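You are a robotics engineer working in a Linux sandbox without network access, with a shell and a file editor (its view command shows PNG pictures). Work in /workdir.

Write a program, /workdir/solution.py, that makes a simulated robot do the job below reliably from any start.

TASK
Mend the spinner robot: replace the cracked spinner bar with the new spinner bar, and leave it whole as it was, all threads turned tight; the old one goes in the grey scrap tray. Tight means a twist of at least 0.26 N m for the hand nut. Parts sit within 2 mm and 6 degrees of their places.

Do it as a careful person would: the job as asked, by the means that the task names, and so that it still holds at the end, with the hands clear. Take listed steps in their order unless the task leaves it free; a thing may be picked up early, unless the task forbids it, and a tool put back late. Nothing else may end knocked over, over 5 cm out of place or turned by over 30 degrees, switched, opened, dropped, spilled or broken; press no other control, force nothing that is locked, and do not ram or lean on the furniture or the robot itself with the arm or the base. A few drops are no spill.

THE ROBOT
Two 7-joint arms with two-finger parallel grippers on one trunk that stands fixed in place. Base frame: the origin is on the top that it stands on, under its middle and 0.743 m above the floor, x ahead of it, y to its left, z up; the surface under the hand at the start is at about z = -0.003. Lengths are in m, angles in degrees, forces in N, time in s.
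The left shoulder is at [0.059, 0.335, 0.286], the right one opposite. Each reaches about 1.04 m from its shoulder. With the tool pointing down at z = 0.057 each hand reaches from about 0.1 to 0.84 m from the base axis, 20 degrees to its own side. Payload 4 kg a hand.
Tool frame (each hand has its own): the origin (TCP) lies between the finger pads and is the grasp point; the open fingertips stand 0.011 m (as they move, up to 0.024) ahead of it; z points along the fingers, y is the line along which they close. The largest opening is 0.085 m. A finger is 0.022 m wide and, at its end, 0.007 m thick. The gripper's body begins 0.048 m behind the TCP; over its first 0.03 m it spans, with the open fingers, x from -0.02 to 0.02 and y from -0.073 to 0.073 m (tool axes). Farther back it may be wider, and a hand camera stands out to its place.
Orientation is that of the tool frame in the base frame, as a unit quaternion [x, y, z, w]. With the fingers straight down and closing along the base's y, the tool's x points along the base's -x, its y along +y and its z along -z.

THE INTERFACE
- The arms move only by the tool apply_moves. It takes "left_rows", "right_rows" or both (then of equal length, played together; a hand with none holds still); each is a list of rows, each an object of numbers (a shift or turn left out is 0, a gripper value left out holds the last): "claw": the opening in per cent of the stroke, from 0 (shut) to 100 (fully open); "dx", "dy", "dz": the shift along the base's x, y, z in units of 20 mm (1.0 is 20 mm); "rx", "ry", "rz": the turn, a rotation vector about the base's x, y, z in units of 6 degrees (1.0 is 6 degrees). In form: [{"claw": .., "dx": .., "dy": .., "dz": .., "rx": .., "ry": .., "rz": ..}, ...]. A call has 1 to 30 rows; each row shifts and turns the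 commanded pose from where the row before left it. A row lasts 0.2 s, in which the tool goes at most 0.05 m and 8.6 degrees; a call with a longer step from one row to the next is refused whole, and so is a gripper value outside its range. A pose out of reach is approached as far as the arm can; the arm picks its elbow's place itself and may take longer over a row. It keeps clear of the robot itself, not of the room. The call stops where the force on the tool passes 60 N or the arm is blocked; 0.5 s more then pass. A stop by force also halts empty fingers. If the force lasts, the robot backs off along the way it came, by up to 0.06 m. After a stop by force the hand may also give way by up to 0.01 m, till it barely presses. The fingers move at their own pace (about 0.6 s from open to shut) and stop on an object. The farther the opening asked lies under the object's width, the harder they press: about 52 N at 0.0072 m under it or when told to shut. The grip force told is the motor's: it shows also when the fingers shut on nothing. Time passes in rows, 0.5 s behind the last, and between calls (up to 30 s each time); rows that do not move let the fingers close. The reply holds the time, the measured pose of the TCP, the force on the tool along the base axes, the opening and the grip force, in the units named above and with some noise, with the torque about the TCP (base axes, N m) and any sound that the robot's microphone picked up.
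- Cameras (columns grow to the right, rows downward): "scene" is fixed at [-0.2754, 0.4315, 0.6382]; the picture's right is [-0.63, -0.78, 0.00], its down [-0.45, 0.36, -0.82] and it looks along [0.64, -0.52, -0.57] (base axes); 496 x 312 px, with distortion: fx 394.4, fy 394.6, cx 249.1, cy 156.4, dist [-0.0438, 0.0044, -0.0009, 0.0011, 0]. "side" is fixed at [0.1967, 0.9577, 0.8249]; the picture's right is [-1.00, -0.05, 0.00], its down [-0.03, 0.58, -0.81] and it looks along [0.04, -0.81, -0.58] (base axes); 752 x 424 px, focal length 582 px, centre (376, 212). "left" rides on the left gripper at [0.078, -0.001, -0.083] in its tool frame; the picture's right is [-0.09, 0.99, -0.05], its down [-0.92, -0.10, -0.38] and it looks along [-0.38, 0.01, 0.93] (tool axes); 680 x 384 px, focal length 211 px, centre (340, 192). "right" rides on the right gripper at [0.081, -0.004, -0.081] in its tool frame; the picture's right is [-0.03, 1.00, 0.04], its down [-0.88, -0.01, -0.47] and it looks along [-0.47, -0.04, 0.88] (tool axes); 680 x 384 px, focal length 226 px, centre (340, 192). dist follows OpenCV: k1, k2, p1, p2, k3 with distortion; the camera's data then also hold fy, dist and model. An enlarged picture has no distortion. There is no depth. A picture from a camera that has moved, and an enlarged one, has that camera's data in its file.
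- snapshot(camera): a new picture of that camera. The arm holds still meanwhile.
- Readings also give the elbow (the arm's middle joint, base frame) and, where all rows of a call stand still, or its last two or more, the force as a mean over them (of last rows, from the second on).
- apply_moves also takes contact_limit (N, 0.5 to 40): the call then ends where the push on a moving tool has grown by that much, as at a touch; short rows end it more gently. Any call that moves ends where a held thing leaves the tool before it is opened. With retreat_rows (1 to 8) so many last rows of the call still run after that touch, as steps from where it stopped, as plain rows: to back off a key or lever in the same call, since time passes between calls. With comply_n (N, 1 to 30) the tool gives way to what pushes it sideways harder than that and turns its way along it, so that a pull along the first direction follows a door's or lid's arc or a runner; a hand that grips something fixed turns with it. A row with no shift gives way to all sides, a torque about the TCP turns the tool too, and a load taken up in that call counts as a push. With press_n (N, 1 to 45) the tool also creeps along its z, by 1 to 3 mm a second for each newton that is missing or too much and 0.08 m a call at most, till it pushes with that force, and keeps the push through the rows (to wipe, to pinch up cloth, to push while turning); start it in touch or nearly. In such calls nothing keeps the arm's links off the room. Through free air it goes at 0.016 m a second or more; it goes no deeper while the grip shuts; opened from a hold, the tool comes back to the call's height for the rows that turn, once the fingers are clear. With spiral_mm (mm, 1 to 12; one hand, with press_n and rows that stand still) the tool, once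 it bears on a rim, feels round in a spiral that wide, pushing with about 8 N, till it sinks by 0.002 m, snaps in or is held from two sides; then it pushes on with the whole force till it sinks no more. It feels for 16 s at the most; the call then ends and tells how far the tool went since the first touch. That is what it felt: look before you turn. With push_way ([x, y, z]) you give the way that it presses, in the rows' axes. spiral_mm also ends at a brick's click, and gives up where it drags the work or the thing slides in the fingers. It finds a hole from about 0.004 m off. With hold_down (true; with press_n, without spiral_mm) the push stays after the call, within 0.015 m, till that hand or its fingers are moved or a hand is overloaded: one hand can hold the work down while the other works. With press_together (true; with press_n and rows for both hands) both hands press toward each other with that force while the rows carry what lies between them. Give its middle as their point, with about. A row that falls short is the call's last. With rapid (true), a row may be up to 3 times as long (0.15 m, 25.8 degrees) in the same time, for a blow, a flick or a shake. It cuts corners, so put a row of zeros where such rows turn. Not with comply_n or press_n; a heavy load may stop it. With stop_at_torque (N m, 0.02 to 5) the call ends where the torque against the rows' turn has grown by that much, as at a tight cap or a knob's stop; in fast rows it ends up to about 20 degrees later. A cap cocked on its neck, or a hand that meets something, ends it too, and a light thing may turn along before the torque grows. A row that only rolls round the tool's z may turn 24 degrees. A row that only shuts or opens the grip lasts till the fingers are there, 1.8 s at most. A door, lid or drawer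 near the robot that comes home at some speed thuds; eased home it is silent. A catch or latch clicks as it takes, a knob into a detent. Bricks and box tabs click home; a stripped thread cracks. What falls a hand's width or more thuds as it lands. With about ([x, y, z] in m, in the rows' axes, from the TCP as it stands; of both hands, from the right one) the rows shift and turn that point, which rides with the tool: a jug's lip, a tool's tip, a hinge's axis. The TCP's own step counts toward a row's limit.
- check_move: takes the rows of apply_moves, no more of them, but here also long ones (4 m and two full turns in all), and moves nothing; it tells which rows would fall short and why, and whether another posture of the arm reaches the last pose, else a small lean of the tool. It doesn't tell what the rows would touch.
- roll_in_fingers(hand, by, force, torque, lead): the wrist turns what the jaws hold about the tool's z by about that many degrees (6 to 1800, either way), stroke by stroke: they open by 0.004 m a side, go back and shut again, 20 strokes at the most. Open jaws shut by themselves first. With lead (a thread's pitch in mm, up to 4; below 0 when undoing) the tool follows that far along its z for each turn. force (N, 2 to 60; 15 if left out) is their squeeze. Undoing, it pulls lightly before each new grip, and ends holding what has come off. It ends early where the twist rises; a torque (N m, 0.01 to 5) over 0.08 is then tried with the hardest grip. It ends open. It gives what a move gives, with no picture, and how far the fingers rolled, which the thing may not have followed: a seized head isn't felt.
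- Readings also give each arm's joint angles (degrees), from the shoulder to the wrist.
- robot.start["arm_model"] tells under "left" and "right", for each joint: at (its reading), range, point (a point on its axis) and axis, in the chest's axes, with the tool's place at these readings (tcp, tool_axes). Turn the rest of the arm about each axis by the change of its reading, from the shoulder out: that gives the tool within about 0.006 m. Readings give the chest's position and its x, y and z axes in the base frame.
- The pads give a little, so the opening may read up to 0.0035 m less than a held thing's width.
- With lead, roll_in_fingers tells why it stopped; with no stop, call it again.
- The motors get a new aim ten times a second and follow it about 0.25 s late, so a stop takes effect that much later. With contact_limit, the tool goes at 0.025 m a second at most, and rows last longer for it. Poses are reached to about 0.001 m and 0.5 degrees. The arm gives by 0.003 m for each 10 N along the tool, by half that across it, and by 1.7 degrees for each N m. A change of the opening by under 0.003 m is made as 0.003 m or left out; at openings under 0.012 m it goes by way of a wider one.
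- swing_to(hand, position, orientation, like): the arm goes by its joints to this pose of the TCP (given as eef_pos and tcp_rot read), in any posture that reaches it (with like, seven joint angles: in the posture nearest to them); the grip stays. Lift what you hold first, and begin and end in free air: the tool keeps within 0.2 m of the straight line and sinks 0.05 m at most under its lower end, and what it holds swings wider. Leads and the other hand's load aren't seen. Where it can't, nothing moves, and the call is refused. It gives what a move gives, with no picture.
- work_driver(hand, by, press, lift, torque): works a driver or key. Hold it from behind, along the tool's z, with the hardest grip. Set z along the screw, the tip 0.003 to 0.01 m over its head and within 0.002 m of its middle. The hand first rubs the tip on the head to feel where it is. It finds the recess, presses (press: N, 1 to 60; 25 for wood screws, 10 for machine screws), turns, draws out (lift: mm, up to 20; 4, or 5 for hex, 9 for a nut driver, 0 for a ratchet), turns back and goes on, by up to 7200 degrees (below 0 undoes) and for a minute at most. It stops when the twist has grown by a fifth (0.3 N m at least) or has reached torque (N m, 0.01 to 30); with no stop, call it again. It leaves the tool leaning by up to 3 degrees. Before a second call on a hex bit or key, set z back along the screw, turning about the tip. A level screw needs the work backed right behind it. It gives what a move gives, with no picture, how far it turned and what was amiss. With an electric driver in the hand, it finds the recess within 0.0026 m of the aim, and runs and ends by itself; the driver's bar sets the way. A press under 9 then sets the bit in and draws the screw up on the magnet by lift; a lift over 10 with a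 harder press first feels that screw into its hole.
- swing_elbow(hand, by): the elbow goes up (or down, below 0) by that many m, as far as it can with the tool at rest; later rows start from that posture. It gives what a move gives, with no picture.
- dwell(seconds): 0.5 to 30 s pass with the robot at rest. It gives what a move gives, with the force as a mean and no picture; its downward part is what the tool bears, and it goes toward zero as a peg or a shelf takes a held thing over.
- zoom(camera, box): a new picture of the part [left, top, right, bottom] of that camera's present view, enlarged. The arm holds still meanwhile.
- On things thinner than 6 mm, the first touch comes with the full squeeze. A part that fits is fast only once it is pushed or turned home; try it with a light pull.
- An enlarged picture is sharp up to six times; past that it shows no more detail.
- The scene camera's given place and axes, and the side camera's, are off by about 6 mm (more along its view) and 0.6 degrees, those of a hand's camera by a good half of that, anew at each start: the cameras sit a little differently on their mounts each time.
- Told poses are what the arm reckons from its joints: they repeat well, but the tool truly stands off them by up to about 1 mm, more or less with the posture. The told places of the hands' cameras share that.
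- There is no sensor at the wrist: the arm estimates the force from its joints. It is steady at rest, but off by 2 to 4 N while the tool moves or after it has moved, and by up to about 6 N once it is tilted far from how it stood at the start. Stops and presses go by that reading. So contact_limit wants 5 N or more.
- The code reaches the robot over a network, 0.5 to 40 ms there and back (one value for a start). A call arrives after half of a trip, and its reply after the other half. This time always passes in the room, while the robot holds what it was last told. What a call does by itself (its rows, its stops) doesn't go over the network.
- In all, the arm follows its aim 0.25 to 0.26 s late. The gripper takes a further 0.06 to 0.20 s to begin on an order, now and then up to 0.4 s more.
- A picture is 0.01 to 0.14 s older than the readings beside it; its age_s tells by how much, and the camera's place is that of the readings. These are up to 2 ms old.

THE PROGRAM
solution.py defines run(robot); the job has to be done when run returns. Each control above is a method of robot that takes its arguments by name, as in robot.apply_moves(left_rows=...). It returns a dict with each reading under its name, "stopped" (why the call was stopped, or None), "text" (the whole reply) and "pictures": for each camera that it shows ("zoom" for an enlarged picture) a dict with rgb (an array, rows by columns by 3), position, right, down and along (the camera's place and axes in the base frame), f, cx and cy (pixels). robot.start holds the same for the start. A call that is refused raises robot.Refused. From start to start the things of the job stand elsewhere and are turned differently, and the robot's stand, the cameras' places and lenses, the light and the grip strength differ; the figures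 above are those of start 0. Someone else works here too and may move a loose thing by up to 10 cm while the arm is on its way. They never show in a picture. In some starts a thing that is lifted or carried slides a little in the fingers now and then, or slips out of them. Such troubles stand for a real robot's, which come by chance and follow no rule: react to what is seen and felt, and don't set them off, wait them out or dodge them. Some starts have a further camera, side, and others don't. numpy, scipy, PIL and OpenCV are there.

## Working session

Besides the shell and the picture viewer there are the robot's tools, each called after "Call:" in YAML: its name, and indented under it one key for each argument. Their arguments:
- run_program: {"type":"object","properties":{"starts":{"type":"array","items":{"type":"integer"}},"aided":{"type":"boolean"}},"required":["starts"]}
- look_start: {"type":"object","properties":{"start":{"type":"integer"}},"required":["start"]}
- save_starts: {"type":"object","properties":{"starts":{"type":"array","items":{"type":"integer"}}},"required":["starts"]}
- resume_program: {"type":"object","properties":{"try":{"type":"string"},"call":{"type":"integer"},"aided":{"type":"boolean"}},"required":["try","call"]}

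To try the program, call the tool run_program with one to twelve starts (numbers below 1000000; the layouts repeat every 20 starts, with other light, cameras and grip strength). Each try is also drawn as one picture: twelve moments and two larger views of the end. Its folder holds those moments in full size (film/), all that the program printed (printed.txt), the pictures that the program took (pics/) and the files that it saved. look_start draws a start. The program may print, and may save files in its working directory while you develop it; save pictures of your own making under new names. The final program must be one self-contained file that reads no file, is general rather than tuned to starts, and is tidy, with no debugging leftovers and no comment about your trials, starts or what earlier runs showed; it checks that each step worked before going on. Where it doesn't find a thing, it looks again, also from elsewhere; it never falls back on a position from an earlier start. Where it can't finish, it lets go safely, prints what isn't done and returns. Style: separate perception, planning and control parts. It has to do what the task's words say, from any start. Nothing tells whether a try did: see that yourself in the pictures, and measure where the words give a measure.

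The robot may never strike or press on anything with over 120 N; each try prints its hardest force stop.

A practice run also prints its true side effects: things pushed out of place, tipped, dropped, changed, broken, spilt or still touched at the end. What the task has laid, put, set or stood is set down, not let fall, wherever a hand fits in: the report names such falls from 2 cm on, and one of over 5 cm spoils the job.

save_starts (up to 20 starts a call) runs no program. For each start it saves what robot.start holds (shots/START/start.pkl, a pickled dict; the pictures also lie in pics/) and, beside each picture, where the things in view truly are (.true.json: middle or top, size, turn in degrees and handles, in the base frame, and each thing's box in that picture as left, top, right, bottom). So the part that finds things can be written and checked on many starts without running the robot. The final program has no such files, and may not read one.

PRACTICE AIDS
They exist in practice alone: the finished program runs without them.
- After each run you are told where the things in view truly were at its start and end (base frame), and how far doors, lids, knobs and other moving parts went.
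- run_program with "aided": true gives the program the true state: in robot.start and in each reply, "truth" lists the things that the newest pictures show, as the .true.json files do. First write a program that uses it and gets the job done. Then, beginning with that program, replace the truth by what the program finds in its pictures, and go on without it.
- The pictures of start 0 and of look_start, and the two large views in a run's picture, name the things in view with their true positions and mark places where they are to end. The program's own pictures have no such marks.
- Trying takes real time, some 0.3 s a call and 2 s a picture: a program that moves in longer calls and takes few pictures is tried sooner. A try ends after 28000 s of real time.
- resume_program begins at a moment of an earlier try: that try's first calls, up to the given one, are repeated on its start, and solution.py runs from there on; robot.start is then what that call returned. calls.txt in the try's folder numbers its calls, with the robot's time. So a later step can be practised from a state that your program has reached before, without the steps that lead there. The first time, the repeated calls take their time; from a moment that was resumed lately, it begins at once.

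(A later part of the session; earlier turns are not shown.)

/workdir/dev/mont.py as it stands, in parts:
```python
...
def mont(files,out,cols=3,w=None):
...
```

```bash
cd /workdir && ls -la . dev src runs
```

```text
.:
total 44
drwxr-xr-x  8 agent agent 4096 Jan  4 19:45 .
drwxr-xr-x 22 root  root  4096 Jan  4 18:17 ..
drwxr-xr-x  2 agent agent 4096 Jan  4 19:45 dev
drwxr-xr-x  2 agent agent 4096 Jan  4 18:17 pics
drwxr-xr-x 27 agent agent 4096 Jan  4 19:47 runs
drwxr-xr-x 22 agent agent 4096 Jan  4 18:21 shots
-rw-r--r--  1 agent agent 4208 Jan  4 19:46 solution.py
drwxr-xr-x  2 agent agent 4096 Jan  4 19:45 src
drwxr-xr-x  3 agent agent 4096 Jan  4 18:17 start0

dev:
total 13408
drwxr-xr-x 2 agent agent    4096 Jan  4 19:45 .
drwxr-xr-x 8 agent agent    4096 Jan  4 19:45 ..
-rw-r--r-- 1 agent agent 2532731 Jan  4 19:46 a.png
-rw-r--r-- 1 agent agent 2298397 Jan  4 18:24 b.png
-rw-r--r-- 1 agent agent    3120 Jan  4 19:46 ctl0.py
-rw-r--r-- 1 agent agent     752 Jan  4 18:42 kin.py
-rw-r--r-- 1 agent agent    2519 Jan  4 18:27 lib0.py
-rw-r--r-- 1 agent agent    4558 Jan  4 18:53 lib1.py
-rw-r--r-- 1 agent agent 3831956 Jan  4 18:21 m_left.png
-rw-r--r-- 1 agent agent 5015146 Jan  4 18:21 m_scene.png
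-rw-r--r-- 1 agent agent     578 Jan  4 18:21 mont.py
-rw-r--r-- 1 agent agent    1122 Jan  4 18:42 t1.py
-rw-r--r-- 1 agent agent     491 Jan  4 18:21 truths.py

runs:
total 108
drwxr-xr-x 27 agent agent 4096 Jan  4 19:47 .
drwxr-xr-x  8 agent agent 4096 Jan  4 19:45 ..
drwxr-xr-x  4 agent agent 4096 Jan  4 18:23 002_start0
drwxr-xr-x  4 agent agent 4096 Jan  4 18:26 003_start0
drwxr-xr-x  4 agent agent 4096 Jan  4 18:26 003_start2
drwxr-xr-x  4 agent agent 4096 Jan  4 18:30 004_start2
drwxr-xr-x  4 agent agent 4096 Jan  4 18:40 005_start2
drwxr-xr-x  4 agent agent 4096 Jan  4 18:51 006_start2
drwxr-xr-x  4 agent agent 4096 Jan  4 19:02 007_start2
drwxr-xr-x  4 agent agent 4096 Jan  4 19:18 008_start2
drwxr-xr-x  4 agent agent 4096 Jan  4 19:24 009_start2
drwxr-xr-x  4 agent agent 4096 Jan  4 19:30 010_start2
drwxr-xr-x  4 agent agent 4096 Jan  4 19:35 011_start2
drwxr-xr-x  4 agent agent 4096 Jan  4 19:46 012_start1
drwxr-xr-x  4 agent agent 4096 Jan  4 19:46 012_start10
drwxr-xr-x  4 agent agent 4096 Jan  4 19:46 012_start12
drwxr-xr-x  4 agent agent 4096 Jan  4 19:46 012_start5
drwxr-xr-x  4 agent agent 4096 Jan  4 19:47 013_start0
drwxr-xr-x  4 agent agent 4096 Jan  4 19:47 013_start1
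drwxr-xr-x  4 agent agent 4096 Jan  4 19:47 013_start10
drwxr-xr-x  4 agent agent 4096 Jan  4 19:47 013_start11
drwxr-xr-x  4 agent agent 4096 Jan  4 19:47 013_start12
drwxr-xr-x  4 agent agent 4096 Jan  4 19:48 013_start15
drwxr-xr-x  4 agent agent 4096 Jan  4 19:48 013_start3
drwxr-xr-x  4 agent agent 4096 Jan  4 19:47 013_start4
drwxr-xr-x  4 agent agent 4096 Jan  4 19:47 013_start5
drwxr-xr-x  4 agent agent 4096 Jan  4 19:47 013_start7

src:
total 8
drwxr-xr-x 2 agent agent 4096 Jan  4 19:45 .
drwxr-xr-x 8 agent agent 4096 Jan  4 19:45 ..
```

```bash
cd /workdir && cat dev/ctl0.py && cat solution.py | tail -80 && cat dev/kin.py && cat dev/mont.py
```

```text
import cv2, pickle
import numpy as np
from scipy.spatial.transform import Rotation
UP=np.array([0,0,1.])
def wrap(a,period=360.): return (a+period/2)%period-period/2
def along(h): return np.array([np.cos(np.radians(h)),np.sin(np.radians(h)),0.])
def bearing(v): return float(np.degrees(np.arctan2(v[1],v[0])))
def turn(v): return Rotation.from_rotvec(v,degrees=True).as_matrix()
def hand_axes(heading,lean=(0,0,0)): return turn(lean)@turn(UP*heading)@np.diag([1.,-1,-1])
def heading_and_lean(R):
    axis=np.cross(-UP,R[:,2]); s=np.linalg.norm(axis)
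    lean=axis/max(s,1e-9)*np.degrees(np.arctan2(s,-R[2,2]))
    return bearing((turn(-lean)@R)[:,0]),lean
class Arm:
    def __init__(s,robot,side,st):
        s.robot=robot; s.side=side; s.st=st
        p=robot.start['pictures'][side]; s.f=p['f']
        s.mR=s.R.T@np.c_[p['right'],p['down'],p['along']]; s.mp=s.R.T@(p['position']-s.pos)
        s.sh=np.array(robot.start['arm_model'][side]['point'][1])+robot.start['chest position']
    pos=property(lambda s:np.array(s.st[s.side+'_eef_pos']))
    R=property(lambda s:Rotation.from_quat(s.st[s.side+'_tcp_rot']).as_matrix())
    def play(s,rows):
        for i in range(0,len(rows),30):
            r=s.robot.apply_moves(**{s.side+'_rows':rows[i:i+30]}); s.st.update(r)
            if r['stopped']: print(r['stopped'])
    def easy(s,p): return bearing(p-s.sh)+(-45 if s.side=='left' else 45)
    def move(s,p,h,lean=(0,0,0),claw=None):
        p=np.array(p,float); p0=s.pos; h0,l0=heading_and_lean(s.R); lean=np.array(lean,float)
        h0=s.easy(p0)+wrap(h0-s.easy(p0)); 
        h=s.easy(p)+wrap(h-s.easy(p))
        n=int(np.ceil(max(np.linalg.norm(p-p0)/0.04,np.hypot(h-h0,np.linalg.norm(lean-l0))/8,1)))
        rows=[]; Rp=s.R
        for k in range(1,n+1):
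            Rk=hand_axes(h0+(h-h0)*k/n,l0+(lean-l0)*k/n)
            w=Rotation.from_matrix(Rk@Rp.T).as_rotvec(degrees=True); Rp=Rk
            rows.append(dict(zip(('dx','dy','dz','rx','ry','rz'),map(float,[*((p-p0)/n/0.02),*(w/6)]))))
        if claw is not None: rows[0]['claw']=claw
        s.play(rows+[{},{}])
        if np.linalg.norm(s.pos-p)>0.003: print(s.side,s.st['t'],np.round((s.pos-p)*1000,1),s.st[s.side+'_joint angles'],s.st[s.side+'_elbow'])
    def view(s,P,dist,h,lean=(0,0,0)):
        R=hand_axes(h,lean); s.move(P-R@np.array([0.035,0,dist]),h,lean)
    def zoom(s,P,half):
        v=(s.R@s.mR).T@(P-s.pos-s.R@s.mp); hh=min(192,max(32,s.f*half/v[2])); hw=hh*680/384
        u=np.clip(340+s.f*v[0]/v[2],hw,680-hw); w=np.clip(192+s.f*v[1]/v[2],hh,384-hh)
        r=s.robot.zoom(camera=s.side,box=[float(x) for x in (u-hw,w-hh,u+hw,w+hh)])
        return dict(r['pictures']['zoom'],tool=(s.pos,s.R),truth=r.get('truth'),mount=(s.mp,s.mR))

    def swing(s,p,h):
        sg=1 if s.side=='left' else -1; az=bearing(np.array(p)-s.sh)
        r=s.robot.swing_to(hand=s.side,position=[float(x) for x in p],orientation=list(Rotation.from_matrix(hand_axes(h)).as_quat()),like=[-sg*az,25,0,90,0,65,-sg*wrap(h-az)]); s.st.update(r)
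        print('swing',s.side,s.st['t'],np.round((s.pos-p)*1000,1),s.st[s.side+'_joint angles'],r['stopped'])
import cv2, pickle
import numpy as np
from scipy.spatial.transform import Rotation
UP=np.array([0,0,1.])
def wrap(a,period=360.): return (a+period/2)%period-period/2
def along(h): return np.array([np.cos(np.radians(h)),np.sin(np.radians(h)),0.])
def bearing(v): return float(np.degrees(np.arctan2(v[1],v[0])))
def turn(v): return Rotation.from_rotvec(v,degrees=True).as_matrix()
def hand_axes(heading,lean=(0,0,0)): return turn(lean)@turn(UP*heading)@np.diag([1.,-1,-1])
def heading_and_lean(R):
    axis=np.cross(-UP,R[:,2]); s=np.linalg.norm(axis)
    lean=axis/max(s,1e-9)*np.degrees(np.arctan2(s,-R[2,2]))
    return bearing((turn(-lean)@R)[:,0]),lean
class Arm:
    def __init__(s,robot,side,st):
        s.robot=robot; s.side=side; s.st=st
        p=robot.start['pictures'][side]; s.f=p['f']
        s.mR=s.R.T@np.c_[p['right'],p['down'],p['along']]; s.mp=s.R.T@(p['position']-s.pos)
        s.sh=np.array(robot.start['arm_model'][side]['point'][1])+robot.start['chest position']
    pos=property(lambda s:np.array(s.st[s.side+'_eef_pos']))
    R=property(lambda s:Rotation.from_quat(s.st[s.side+'_tcp_rot']).as_matrix())
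    def play(s,rows):
        for i in range(0,len(rows),30):
            r=s.robot.apply_moves(**{s.side+'_rows':rows[i:i+30]}); s.st.update(r)
            if r['stopped']: print(r['stopped'])
    def easy(s,p): return bearing(p-s.sh)+(-45 if s.side=='left' else 45)
    def move(s,p,h,lean=(0,0,0),claw=None):
        p=np.array(p,float); p0=s.pos; h0,l0=heading_and_lean(s.R); lean=np.array(lean,float)
        h0=s.easy(p0)+wrap(h0-s.easy(p0)); 
        h=s.easy(p)+wrap(h-s.easy(p))
        n=int(np.ceil(max(np.linalg.norm(p-p0)/0.04,np.hypot(h-h0,np.linalg.norm(lean-l0))/8,1)))
        rows=[]; Rp=s.R
        for k in range(1,n+1):
            Rk=hand_axes(h0+(h-h0)*k/n,l0+(lean-l0)*k/n)
            w=Rotation.from_matrix(Rk@Rp.T).as_rotvec(degrees=True); Rp=Rk
            rows.append(dict(zip(('dx','dy','dz','rx','ry','rz'),map(float,[*((p-p0)/n/0.02),*(w/6)]))))
        if claw is not None: rows[0]['claw']=claw
        s.play(rows+[{},{}])
        if np.linalg.norm(s.pos-p)>0.003: print(s.side,s.st['t'],np.round((s.pos-p)*1000,1),s.st[s.side+'_joint angles'],s.st[s.side+'_elbow'])
    def view(s,P,dist,h,lean=(0,0,0)):
        R=hand_axes(h,lean); s.move(P-R@np.array([0.035,0,dist]),h,lean)
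    def zoom(s,P,half):
        v=(s.R@s.mR).T@(P-s.pos-s.R@s.mp); hh=min(192,max(32,s.f*half/v[2])); hw=hh*680/384
        u=np.clip(340+s.f*v[0]/v[2],hw,680-hw); w=np.clip(192+s.f*v[1]/v[2],hh,384-hh)
        r=s.robot.zoom(camera=s.side,box=[float(x) for x in (u-hw,w-hh,u+hw,w+hh)])
        return dict(r['pictures']['zoom'],tool=(s.pos,s.R),truth=r.get('truth'),mount=(s.mp,s.mR))

    def swing(s,p,h):
        sg=1 if s.side=='left' else -1; az=bearing(np.array(p)-s.sh)
        r=s.robot.swing_to(hand=s.side,position=[float(x) for x in p],orientation=list(Rotation.from_matrix(hand_axes(h)).as_quat()),like=[-sg*az,25,0,90,0,65,-sg*wrap(h-az)]); s.st.update(r)
        print('swing',s.side,s.st['t'],np.round((s.pos-p)*1000,1),s.st[s.side+'_joint angles'],r['stopped'])
def run(robot):
    st=dict(robot.start); L=Arm(robot,'left',st); R=Arm(robot,'right',st); D={}
    y=(L.pos[1]+R.pos[1])/2
    R.swing([0.40,y-0.33,0.34],0)
    L.swing([0.37,y,0.34],0)
    r=robot.snapshot(camera='left'); D['over']=dict(r['pictures']['left'],truth=r.get('truth'),tool=(L.pos,L.R),mount=(L.mp,L.mR))
    D['overz']=L.zoom(np.array([0.32,y,0]),0.25)
    T={t['name']:t for t in (r.get('truth') or [])}
    if 'hand nut' in T:
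        c=np.array(T['cracked spinner bar']['centre'])-[0,0,0.015]; n=np.array(T['new spinner bar']['centre']); t=np.array(T['scrap tray']['centre'])
        e=L.easy(c); az=bearing(c-L.sh)
        for k,(dh,l) in enumerate(((80,0),(20,-20),(-50,20),(-100,0))):
            L.view(c,0.125,e+dh,along(az)*l); D[f'cal{k}']=L.zoom(c,0.075)
        D['fingers']=L.zoom(L.pos,0.04)
        A=L
        if np.linalg.norm((n-L.sh)[:2])<0.3:
            L.move([0.40,n[1]+0.3,0.3],0); A=R
        h=T['new spinner bar']['yaw']; h=A.easy(n)+wrap(h-A.easy(n),180)
        A.view(n,0.14,h); D['new']=A.zoom(n,0.09)
    pickle.dump(D,open('data.pkl','wb'))
import numpy as np
from scipy.spatial.transform import Rotation as Rot
from scipy.optimize import least_squares
def fk(m,q,chest):
    R=np.eye(3); t=np.zeros(3); pts=[]
    for a,p,q0,qi in zip(m['axis'],m['point'],m['at'],q):
        pts.append(R@p+t+chest)
        a=np.array(a); Ri=Rot.from_rotvec(a/np.linalg.norm(a)*np.radians(qi-q0)).as_matrix()
        t=t+R@(p-Ri@p); R=R@Ri
    return R@m['tcp']+t+chest, R@np.array(m['tool_axes']).T, pts
def ik(m,chest,p,R,q0,w=0.002):
    lo,hi=np.array(m['range']).T
    def f(q):
        a,b,_=fk(m,q,chest)
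        return np.r_[(a-p)*100,Rot.from_matrix(b@R.as_matrix().T).as_rotvec()*20,w*(q-q0)]
    s=least_squares(f,np.clip(q0,lo+9,hi-9),bounds=(lo+8,hi-8))
    return s.x,np.linalg.norm(s.fun[:6])
import sys,cv2,numpy as np
def mont(files,out,cols=3,w=None):
    ims=[cv2.imread(f) if isinstance(f,str) else f for f in files]
    w=w or ims[0].shape[1]
    ims=[cv2.resize(i,(w,int(i.shape[0]*w/i.shape[1])),interpolation=cv2.INTER_AREA) for i in ims]
    h=max(i.shape[0] for i in ims)
    rows=(len(ims)+cols-1)//cols
    M=np.zeros((rows*h,cols*w,3),np.uint8)
    for k,i in enumerate(ims):
        M[k//cols*h:k//cols*h+i.shape[0],k%cols*w:k%cols*w+w]=i
    cv2.imwrite(out,M)
if __name__=='__main__':
    mont(sys.argv[4:],sys.argv[1],int(sys.argv[2]),int(sys.argv[3]))
```

```bash
cd /workdir && cat dev/lib0.py dev/lib1.py; nproc; python3 -c "import cv2,scipy,numpy;print(cv2.__version__,scipy.__version__,numpy.__version__)"
```

```text
import numpy as np, cv2, pickle, time
from scipy.spatial.transform import Rotation as Rot
def down(yaw=0.0):
    return Rot.from_euler('z',yaw,degrees=True)*Rot.from_quat([0,1,0,0])
class B:
    def __init__(s,robot):
        s.r=robot; s.last=robot.start; s.n=0
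    def pos(s,h): return np.array(s.last[h+'_eef_pos'])
    def rot(s,h): return Rot.from_quat(s.last[h+'_tcp_rot'])
    def call(s,name,**k):
        r=getattr(s.r,name)(**k)
        if 'left_eef_pos' in r: s.last=r
        return r
    def rows(s,h,p=None,R=None,claw=None,step=0.03,ang=8):
        d=np.zeros(3) if p is None else np.array(p)-s.pos(h)
        w=np.zeros(3) if R is None else (R*s.rot(h).inv()).as_rotvec(degrees=True)
        n=int(max(1,np.ceil(np.linalg.norm(d)/step),np.ceil(np.linalg.norm(w)/ang)))
        row=dict(zip(('dx','dy','dz','rx','ry','rz'),map(float,list(d/n/0.02)+list(w/n/6))))
        if claw is not None: row['claw']=claw
        return [row]*n
    def go(s,h,p=None,R=None,claw=None,step=0.03,ang=8,**k):
        rows=s.rows(h,p,R,claw,step,ang)
        while rows:
            r=s.call('apply_moves',**{h+'_rows':rows[:30]},**k); rows=rows[30:]
            if r['stopped']: print('STOP',r['stopped']); break
        return r
    def st(s,h,tag=''):
        l=s.last
        print(tag,h,'t',l['t'],l[h+'_eef_pos'],np.round((s.rot(h)*down().inv()).as_rotvec(degrees=True),2),'F',l[h+'_contact_force'],'T',l[h+'_ft_torque'],'gap',l[h+'_finger_gap'],l[h+'_grip_force'],'J',l[h+'_joint angles'],l['stopped'])
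    def snap(s,c):
        return s.call('snapshot',camera=c)['pictures'][c]
    def zoomat(s,c,P,half,pic=None):
        pic=pic or s.snap(c)
        v=np.array(P)-pic['position']; z=v@pic['along']
        u=pic['cx']+pic['f']*(v@pic['right'])/z; w=pic['cy']+pic['f']*(v@pic['down'])/z
        hh=pic['f']*half/z
        H,W=pic['rgb'].shape[:2]
        box=[u-hh*W/H,w-hh,u+hh*W/H,w+hh]
        r=s.call('zoom',camera=c,box=[float(max(0,box[0])),float(max(0,box[1])),float(min(W,box[2])),float(min(H,box[3]))])
        z=r['pictures']['zoom']

        return z
    def tr(s,*names):
        for t in s.last.get('truth',[]):
            if any(n in t['name'] for n in names) and 'leaflet' not in t['name']: print('    ',t['name'],t.get('centre'),t['yaw'],t.get('tilt'))
def slant(phi,t):
    u=np.array([np.cos(np.radians(phi)),np.sin(np.radians(phi)),0]); t=np.radians(t); Z=np.array([0,0,1.])
    z=-u*np.sin(t)-Z*np.cos(t); x=u*np.cos(t)-Z*np.sin(t)
    return Rot.from_matrix(np.c_[x,np.cross(z,x),z]),u,z
import numpy as np
from scipy.spatial.transform import Rotation as Rot
from scipy.optimize import least_squares
def fk(m,q,chest):
    R=np.eye(3); t=np.zeros(3); pts=[]
    for a,p,q0,qi in zip(m['axis'],m['point'],m['at'],q):
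        pts.append(R@p+t+chest)
        a=np.array(a); Ri=Rot.from_rotvec(a/np.linalg.norm(a)*np.radians(qi-q0)).as_matrix()
        t=t+R@(p-Ri@p); R=R@Ri
    return R@m['tcp']+t+chest, R@np.array(m['tool_axes']).T, pts
def ik(m,chest,p,R,q0,w=0.002):
    lo,hi=np.array(m['range']).T
    def f(q):
        a,b,_=fk(m,q,chest)
        return np.r_[(a-p)*100,Rot.from_matrix(b@R.as_matrix().T).as_rotvec()*20,w*(q-q0)]
    s=least_squares(f,np.clip(q0,lo+9,hi-9),bounds=(lo+8,hi-8))
    return s.x,np.linalg.norm(s.fun[:6])
import numpy as np, cv2, pickle, time
from scipy.spatial.transform import Rotation as Rot
def down(yaw=0.0):
    return Rot.from_euler('z',yaw,degrees=True)*Rot.from_quat([0,1,0,0])
class B:
    def __init__(s,robot):
        s.r=robot; s.last=robot.start; s.n=0
    def pos(s,h): return np.array(s.last[h+'_eef_pos'])
    def rot(s,h): return Rot.from_quat(s.last[h+'_tcp_rot'])
    def call(s,name,**k):
        r=getattr(s.r,name)(**k)
        if 'left_eef_pos' in r: s.last=r
        return r
    def rows(s,h,p=None,R=None,claw=None,step=0.03,ang=8):
        d=np.zeros(3) if p is None else np.array(p)-s.pos(h)
        w=np.zeros(3) if R is None else (R*s.rot(h).inv()).as_rotvec(degrees=True)
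        n=int(max(1,np.ceil(np.linalg.norm(d)/step),np.ceil(np.linalg.norm(w)/ang)))
        row=dict(zip(('dx','dy','dz','rx','ry','rz'),map(float,list(d/n/0.02)+list(w/n/6))))
        if claw is not None: row['claw']=claw
        return [row]*n
    def go(s,h,p=None,R=None,claw=None,step=0.03,ang=8,**k):
        rows=s.rows(h,p,R,claw,step,ang)
        while rows:
            r=s.call('apply_moves',**{h+'_rows':rows[:30]},**k); rows=rows[30:]
            if r['stopped']: print('STOP',r['stopped']); break
        return r
    def st(s,h,tag=''):
        l=s.last
        print(tag,h,'t',l['t'],l[h+'_eef_pos'],np.round((s.rot(h)*down().inv()).as_rotvec(degrees=True),2),'F',l[h+'_contact_force'],'T',l[h+'_ft_torque'],'gap',l[h+'_finger_gap'],l[h+'_grip_force'],'J',l[h+'_joint angles'],l['stopped'])
    def snap(s,c):
        return s.call('snapshot',camera=c)['pictures'][c]
    def zoomat(s,c,P,half,pic=None):
        pic=pic or s.snap(c)
        v=np.array(P)-pic['position']; z=v@pic['along']
        u=pic['cx']+pic['f']*(v@pic['right'])/z; w=pic['cy']+pic['f']*(v@pic['down'])/z
        hh=pic['f']*half/z
        H,W=pic['rgb'].shape[:2]
        box=[u-hh*W/H,w-hh,u+hh*W/H,w+hh]
        r=s.call('zoom',camera=c,box=[float(max(0,box[0])),float(max(0,box[1])),float(min(W,box[2])),float(min(H,box[3]))])
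        z=r['pictures']['zoom']

        return z
    def tr(s,*names):
        for t in s.last.get('truth',[]):
            if any(n in t['name'] for n in names) and 'leaflet' not in t['name']: print('    ',t['name'],t.get('centre'),t['yaw'],t.get('tilt'))
def slant(phi,t):
    u=np.array([np.cos(np.radians(phi)),np.sin(np.radians(phi)),0]); t=np.radians(t); Z=np.array([0,0,1.])
    z=-u*np.sin(t)-Z*np.cos(t); x=u*np.cos(t)-Z*np.sin(t)
    return Rot.from_matrix(np.c_[x,np.cross(z,x),z]),u,z
np.set_printoptions(precision=4,suppress=True,linewidth=200)
def short(r,h='left'):
    R=Rot.from_quat(r[h+'_tcp_rot']).as_matrix()
    return f"{r['t']} {r[h+'_eef_pos']} hd {np.degrees(np.arctan2(R[1,0],R[0,0])):.1f} F{r[h+'_contact_force']} Tz {r[h+'_ft_torque'][2]} gap {r[h+'_finger_gap']} J7 {r[h+'_joint angles'][6]} {(r['stopped'] or '')[:70]} {r.get('heard','')}"
def tru(b,n):
    for t in b.last['truth']:
        if t['name']==n: return np.array(t['centre']),t['yaw'],t['tilt']
def turn(b,h,deg,dz=0,claw=None,rate=23.9,**k):
    n=int(np.ceil(abs(deg)/rate)); row={'rz':deg/n/6}
    if dz: row['dz']=dz/n/0.02
    return b.call('apply_moves',**{h+'_rows':([{'claw':claw}] if claw is not None else [])+[row]*n},**k)
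def setdown(b,h,p,R,claw,zt=0.16):
    b.go(h,[*b.pos(h)[:2],zt],step=0.012); b.go(h,[p[0],p[1],zt],R); b.go(h,np.array(p)+[0,0,0.008],R)
    r=b.call('apply_moves',**{h+'_rows':[{'dz':-0.1}]*10},contact_limit=5); print('set',short(r,h))
    b.call('apply_moves',**{h+'_rows':[{'claw':claw}]}); b.go(h,[p[0],p[1],zt],R)
def pick(b,h,p,R,claw,zt=0.16):
    b.go(h,[p[0],p[1],zt],R,claw=claw); b.go(h,p,R,step=0.015)
    r=b.call('apply_moves',**{h+'_rows':[{'claw':0}]}); print('pick',short(r,h))
def tip(b,h,d=0.018): return b.pos(h)+b.rot(h).apply([0,0,d])
2
4.12.0 1.16.1 2.3.5
```

```bash
cd /workdir && cat > dev/ds.py <<'E'
import pickle,glob,numpy as np,cv2,sys
sys.path.insert(0,'/workdir/dev')
from mont import mont
def load(n,run='013'): return pickle.load(open(f'/workdir/runs/{run}_start{n}/data.pkl','rb'))
S=[0,1,3,4,5,7,10,11,12,15]
def bgr(p): return np.ascontiguousarray(p['rgb'][...,::-1])
E
python3 - <<'E'
import sys; sys.path.insert(0,'dev')
from ds import *
D=load(0)
print({k:(v['rgb'].shape,v['f'],v['cx'],v['cy']) for k,v in D.items()})
print({k:v for k,v in D['cal0'].items() if k!='rgb'})
mont([bgr(load(n)['over']) for n in S],'dev/a.png',3,660)
mont([bgr(load(n)[k]) for n in (0,5,12) for k in ('cal0','cal1','cal2','cal3')],'dev/b.png',3,660)
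E
```

```text
{'over': ((384, 680, 3), 211.4, 340.0, 192.0), 'overz': ((384, 680, 3), 337.7, 346.6, 222.2), 'cal0': ((384, 680, 3), 534.8, 352.0, 292.2), 'cal1': ((384, 680, 3), 534.8, 354.4, 289.9), 'cal2': ((384, 680, 3), 532.7, 350.2, 288.5), 'cal3': ((384, 680, 3), 533.7, 352.6, 290.3), 'fingers': ((384, 680, 3), 510.6, 322.5, -5.3), 'new': ((384, 680, 3), 461.2, 308.7, 326.9)}
{'position': array([ 0.4035, -0.0033,  0.2559]), 'right': array([-0.2972, -0.9539,  0.0411]), 'down': array([-0.8775,  0.2899,  0.382 ]), 'along': array([-0.3763,  0.0774, -0.9232]), 'f': 534.8, 'cx': 352.0, 'cy': 292.2, 'age_s': 0.11, 'tool': (array([0.3267, 0.0135, 0.1737]), array([[ 0.9770825 , -0.21283484, -0.00333567],
       [-0.21281083, -0.97707249,  0.00639521],
       [-0.00462032, -0.00553878, -0.99997399]])), 'truth': [{'name': 'spinner robot', 'centre': [0.357, 0.003, 0.055], 'size': [0.143, 0.125, 0.098], 'yaw': -48.0, 'tilt': 0, 'foot_top_z': [0.005, 0.104]}, {'name': 'new spinner bar', 'centre': [0.223, 0.175, 0.011], 'size': [0.143, 0.031, 0.015], 'yaw': -124.0, 'tilt': 8, 'foot_top_z': [-0.003, 0.025]}, {'name': 'clamp collar', 'centre': [0.361, 0.006, 0.073], 'size': [0.029, 0.029, 0.012], 'yaw': -48.0, 'tilt': 0, 'foot_top_z': [0.067, 0.079]}, {'name': 'hand nut', 'centre': [0.361, 0.006, 0.086], 'size': [0.037, 0.032, 0.014], 'yaw': -48.0, 'tilt': 0, 'foot_top_z': [0.079, 0.093]}, {'name': 'shaft cap', 'centre': [0.361, 0.006, 0.104], 'size': [0.017, 0.017, 0.017], 'yaw': -48.0, 'tilt': 0, 'foot_top_z': [0.095, 0.113]}, {'name': 'cracked spinner bar', 'centre': [0.361, 0.006, 0.063], 'size': [0.143, 0.031, 0.015], 'yaw': -48.0, 'tilt': 0, 'foot_top_z': [0.056, 0.071]}, {'name': 'grey scrap tray', 'top': [0.362, -0.211, 0.009], 'size': [0.208, 0.089], 'yaw': 73.0}, {'name':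 'spinner work board', 'centre': [0.345, -0.017, 0.001], 'size': [0.616, 0.241, 0.009], 'yaw': -95.0, 'tilt': 0, 'foot_top_z': [-0.003, 0.005]}, {'name': 'scrap tray', 'centre': [0.362, -0.211, 0.018], 'size': [0.215, 0.095, 0.025], 'yaw': 73.0, 'tilt': 0, 'foot_top_z': [0.005, 0.03]}, {'name': 'spinner robot leaflet', 'centre': [0.614, -0.001, 0.129], 'size': [0.42, 0.193, 0.265], 'yaw': -88.0, 'tilt': 0, 'foot_top_z': [-0.003, 0.262]}, {'name': 'grease tin', 'centre': [0.637, -0.481, 0.014], 'size': [0.06, 0.06, 0.035], 'yaw': -69.0, 'tilt': 0, 'foot_top_z': [-0.003, 0.032]}], 'mount': (array([ 0.0786, -0.0007, -0.0827]), array([[-0.0875, -0.9208, -0.38  ],
       [ 0.995 , -0.0989,  0.0106],
       [-0.0474, -0.3771,  0.925 ]]))}
```

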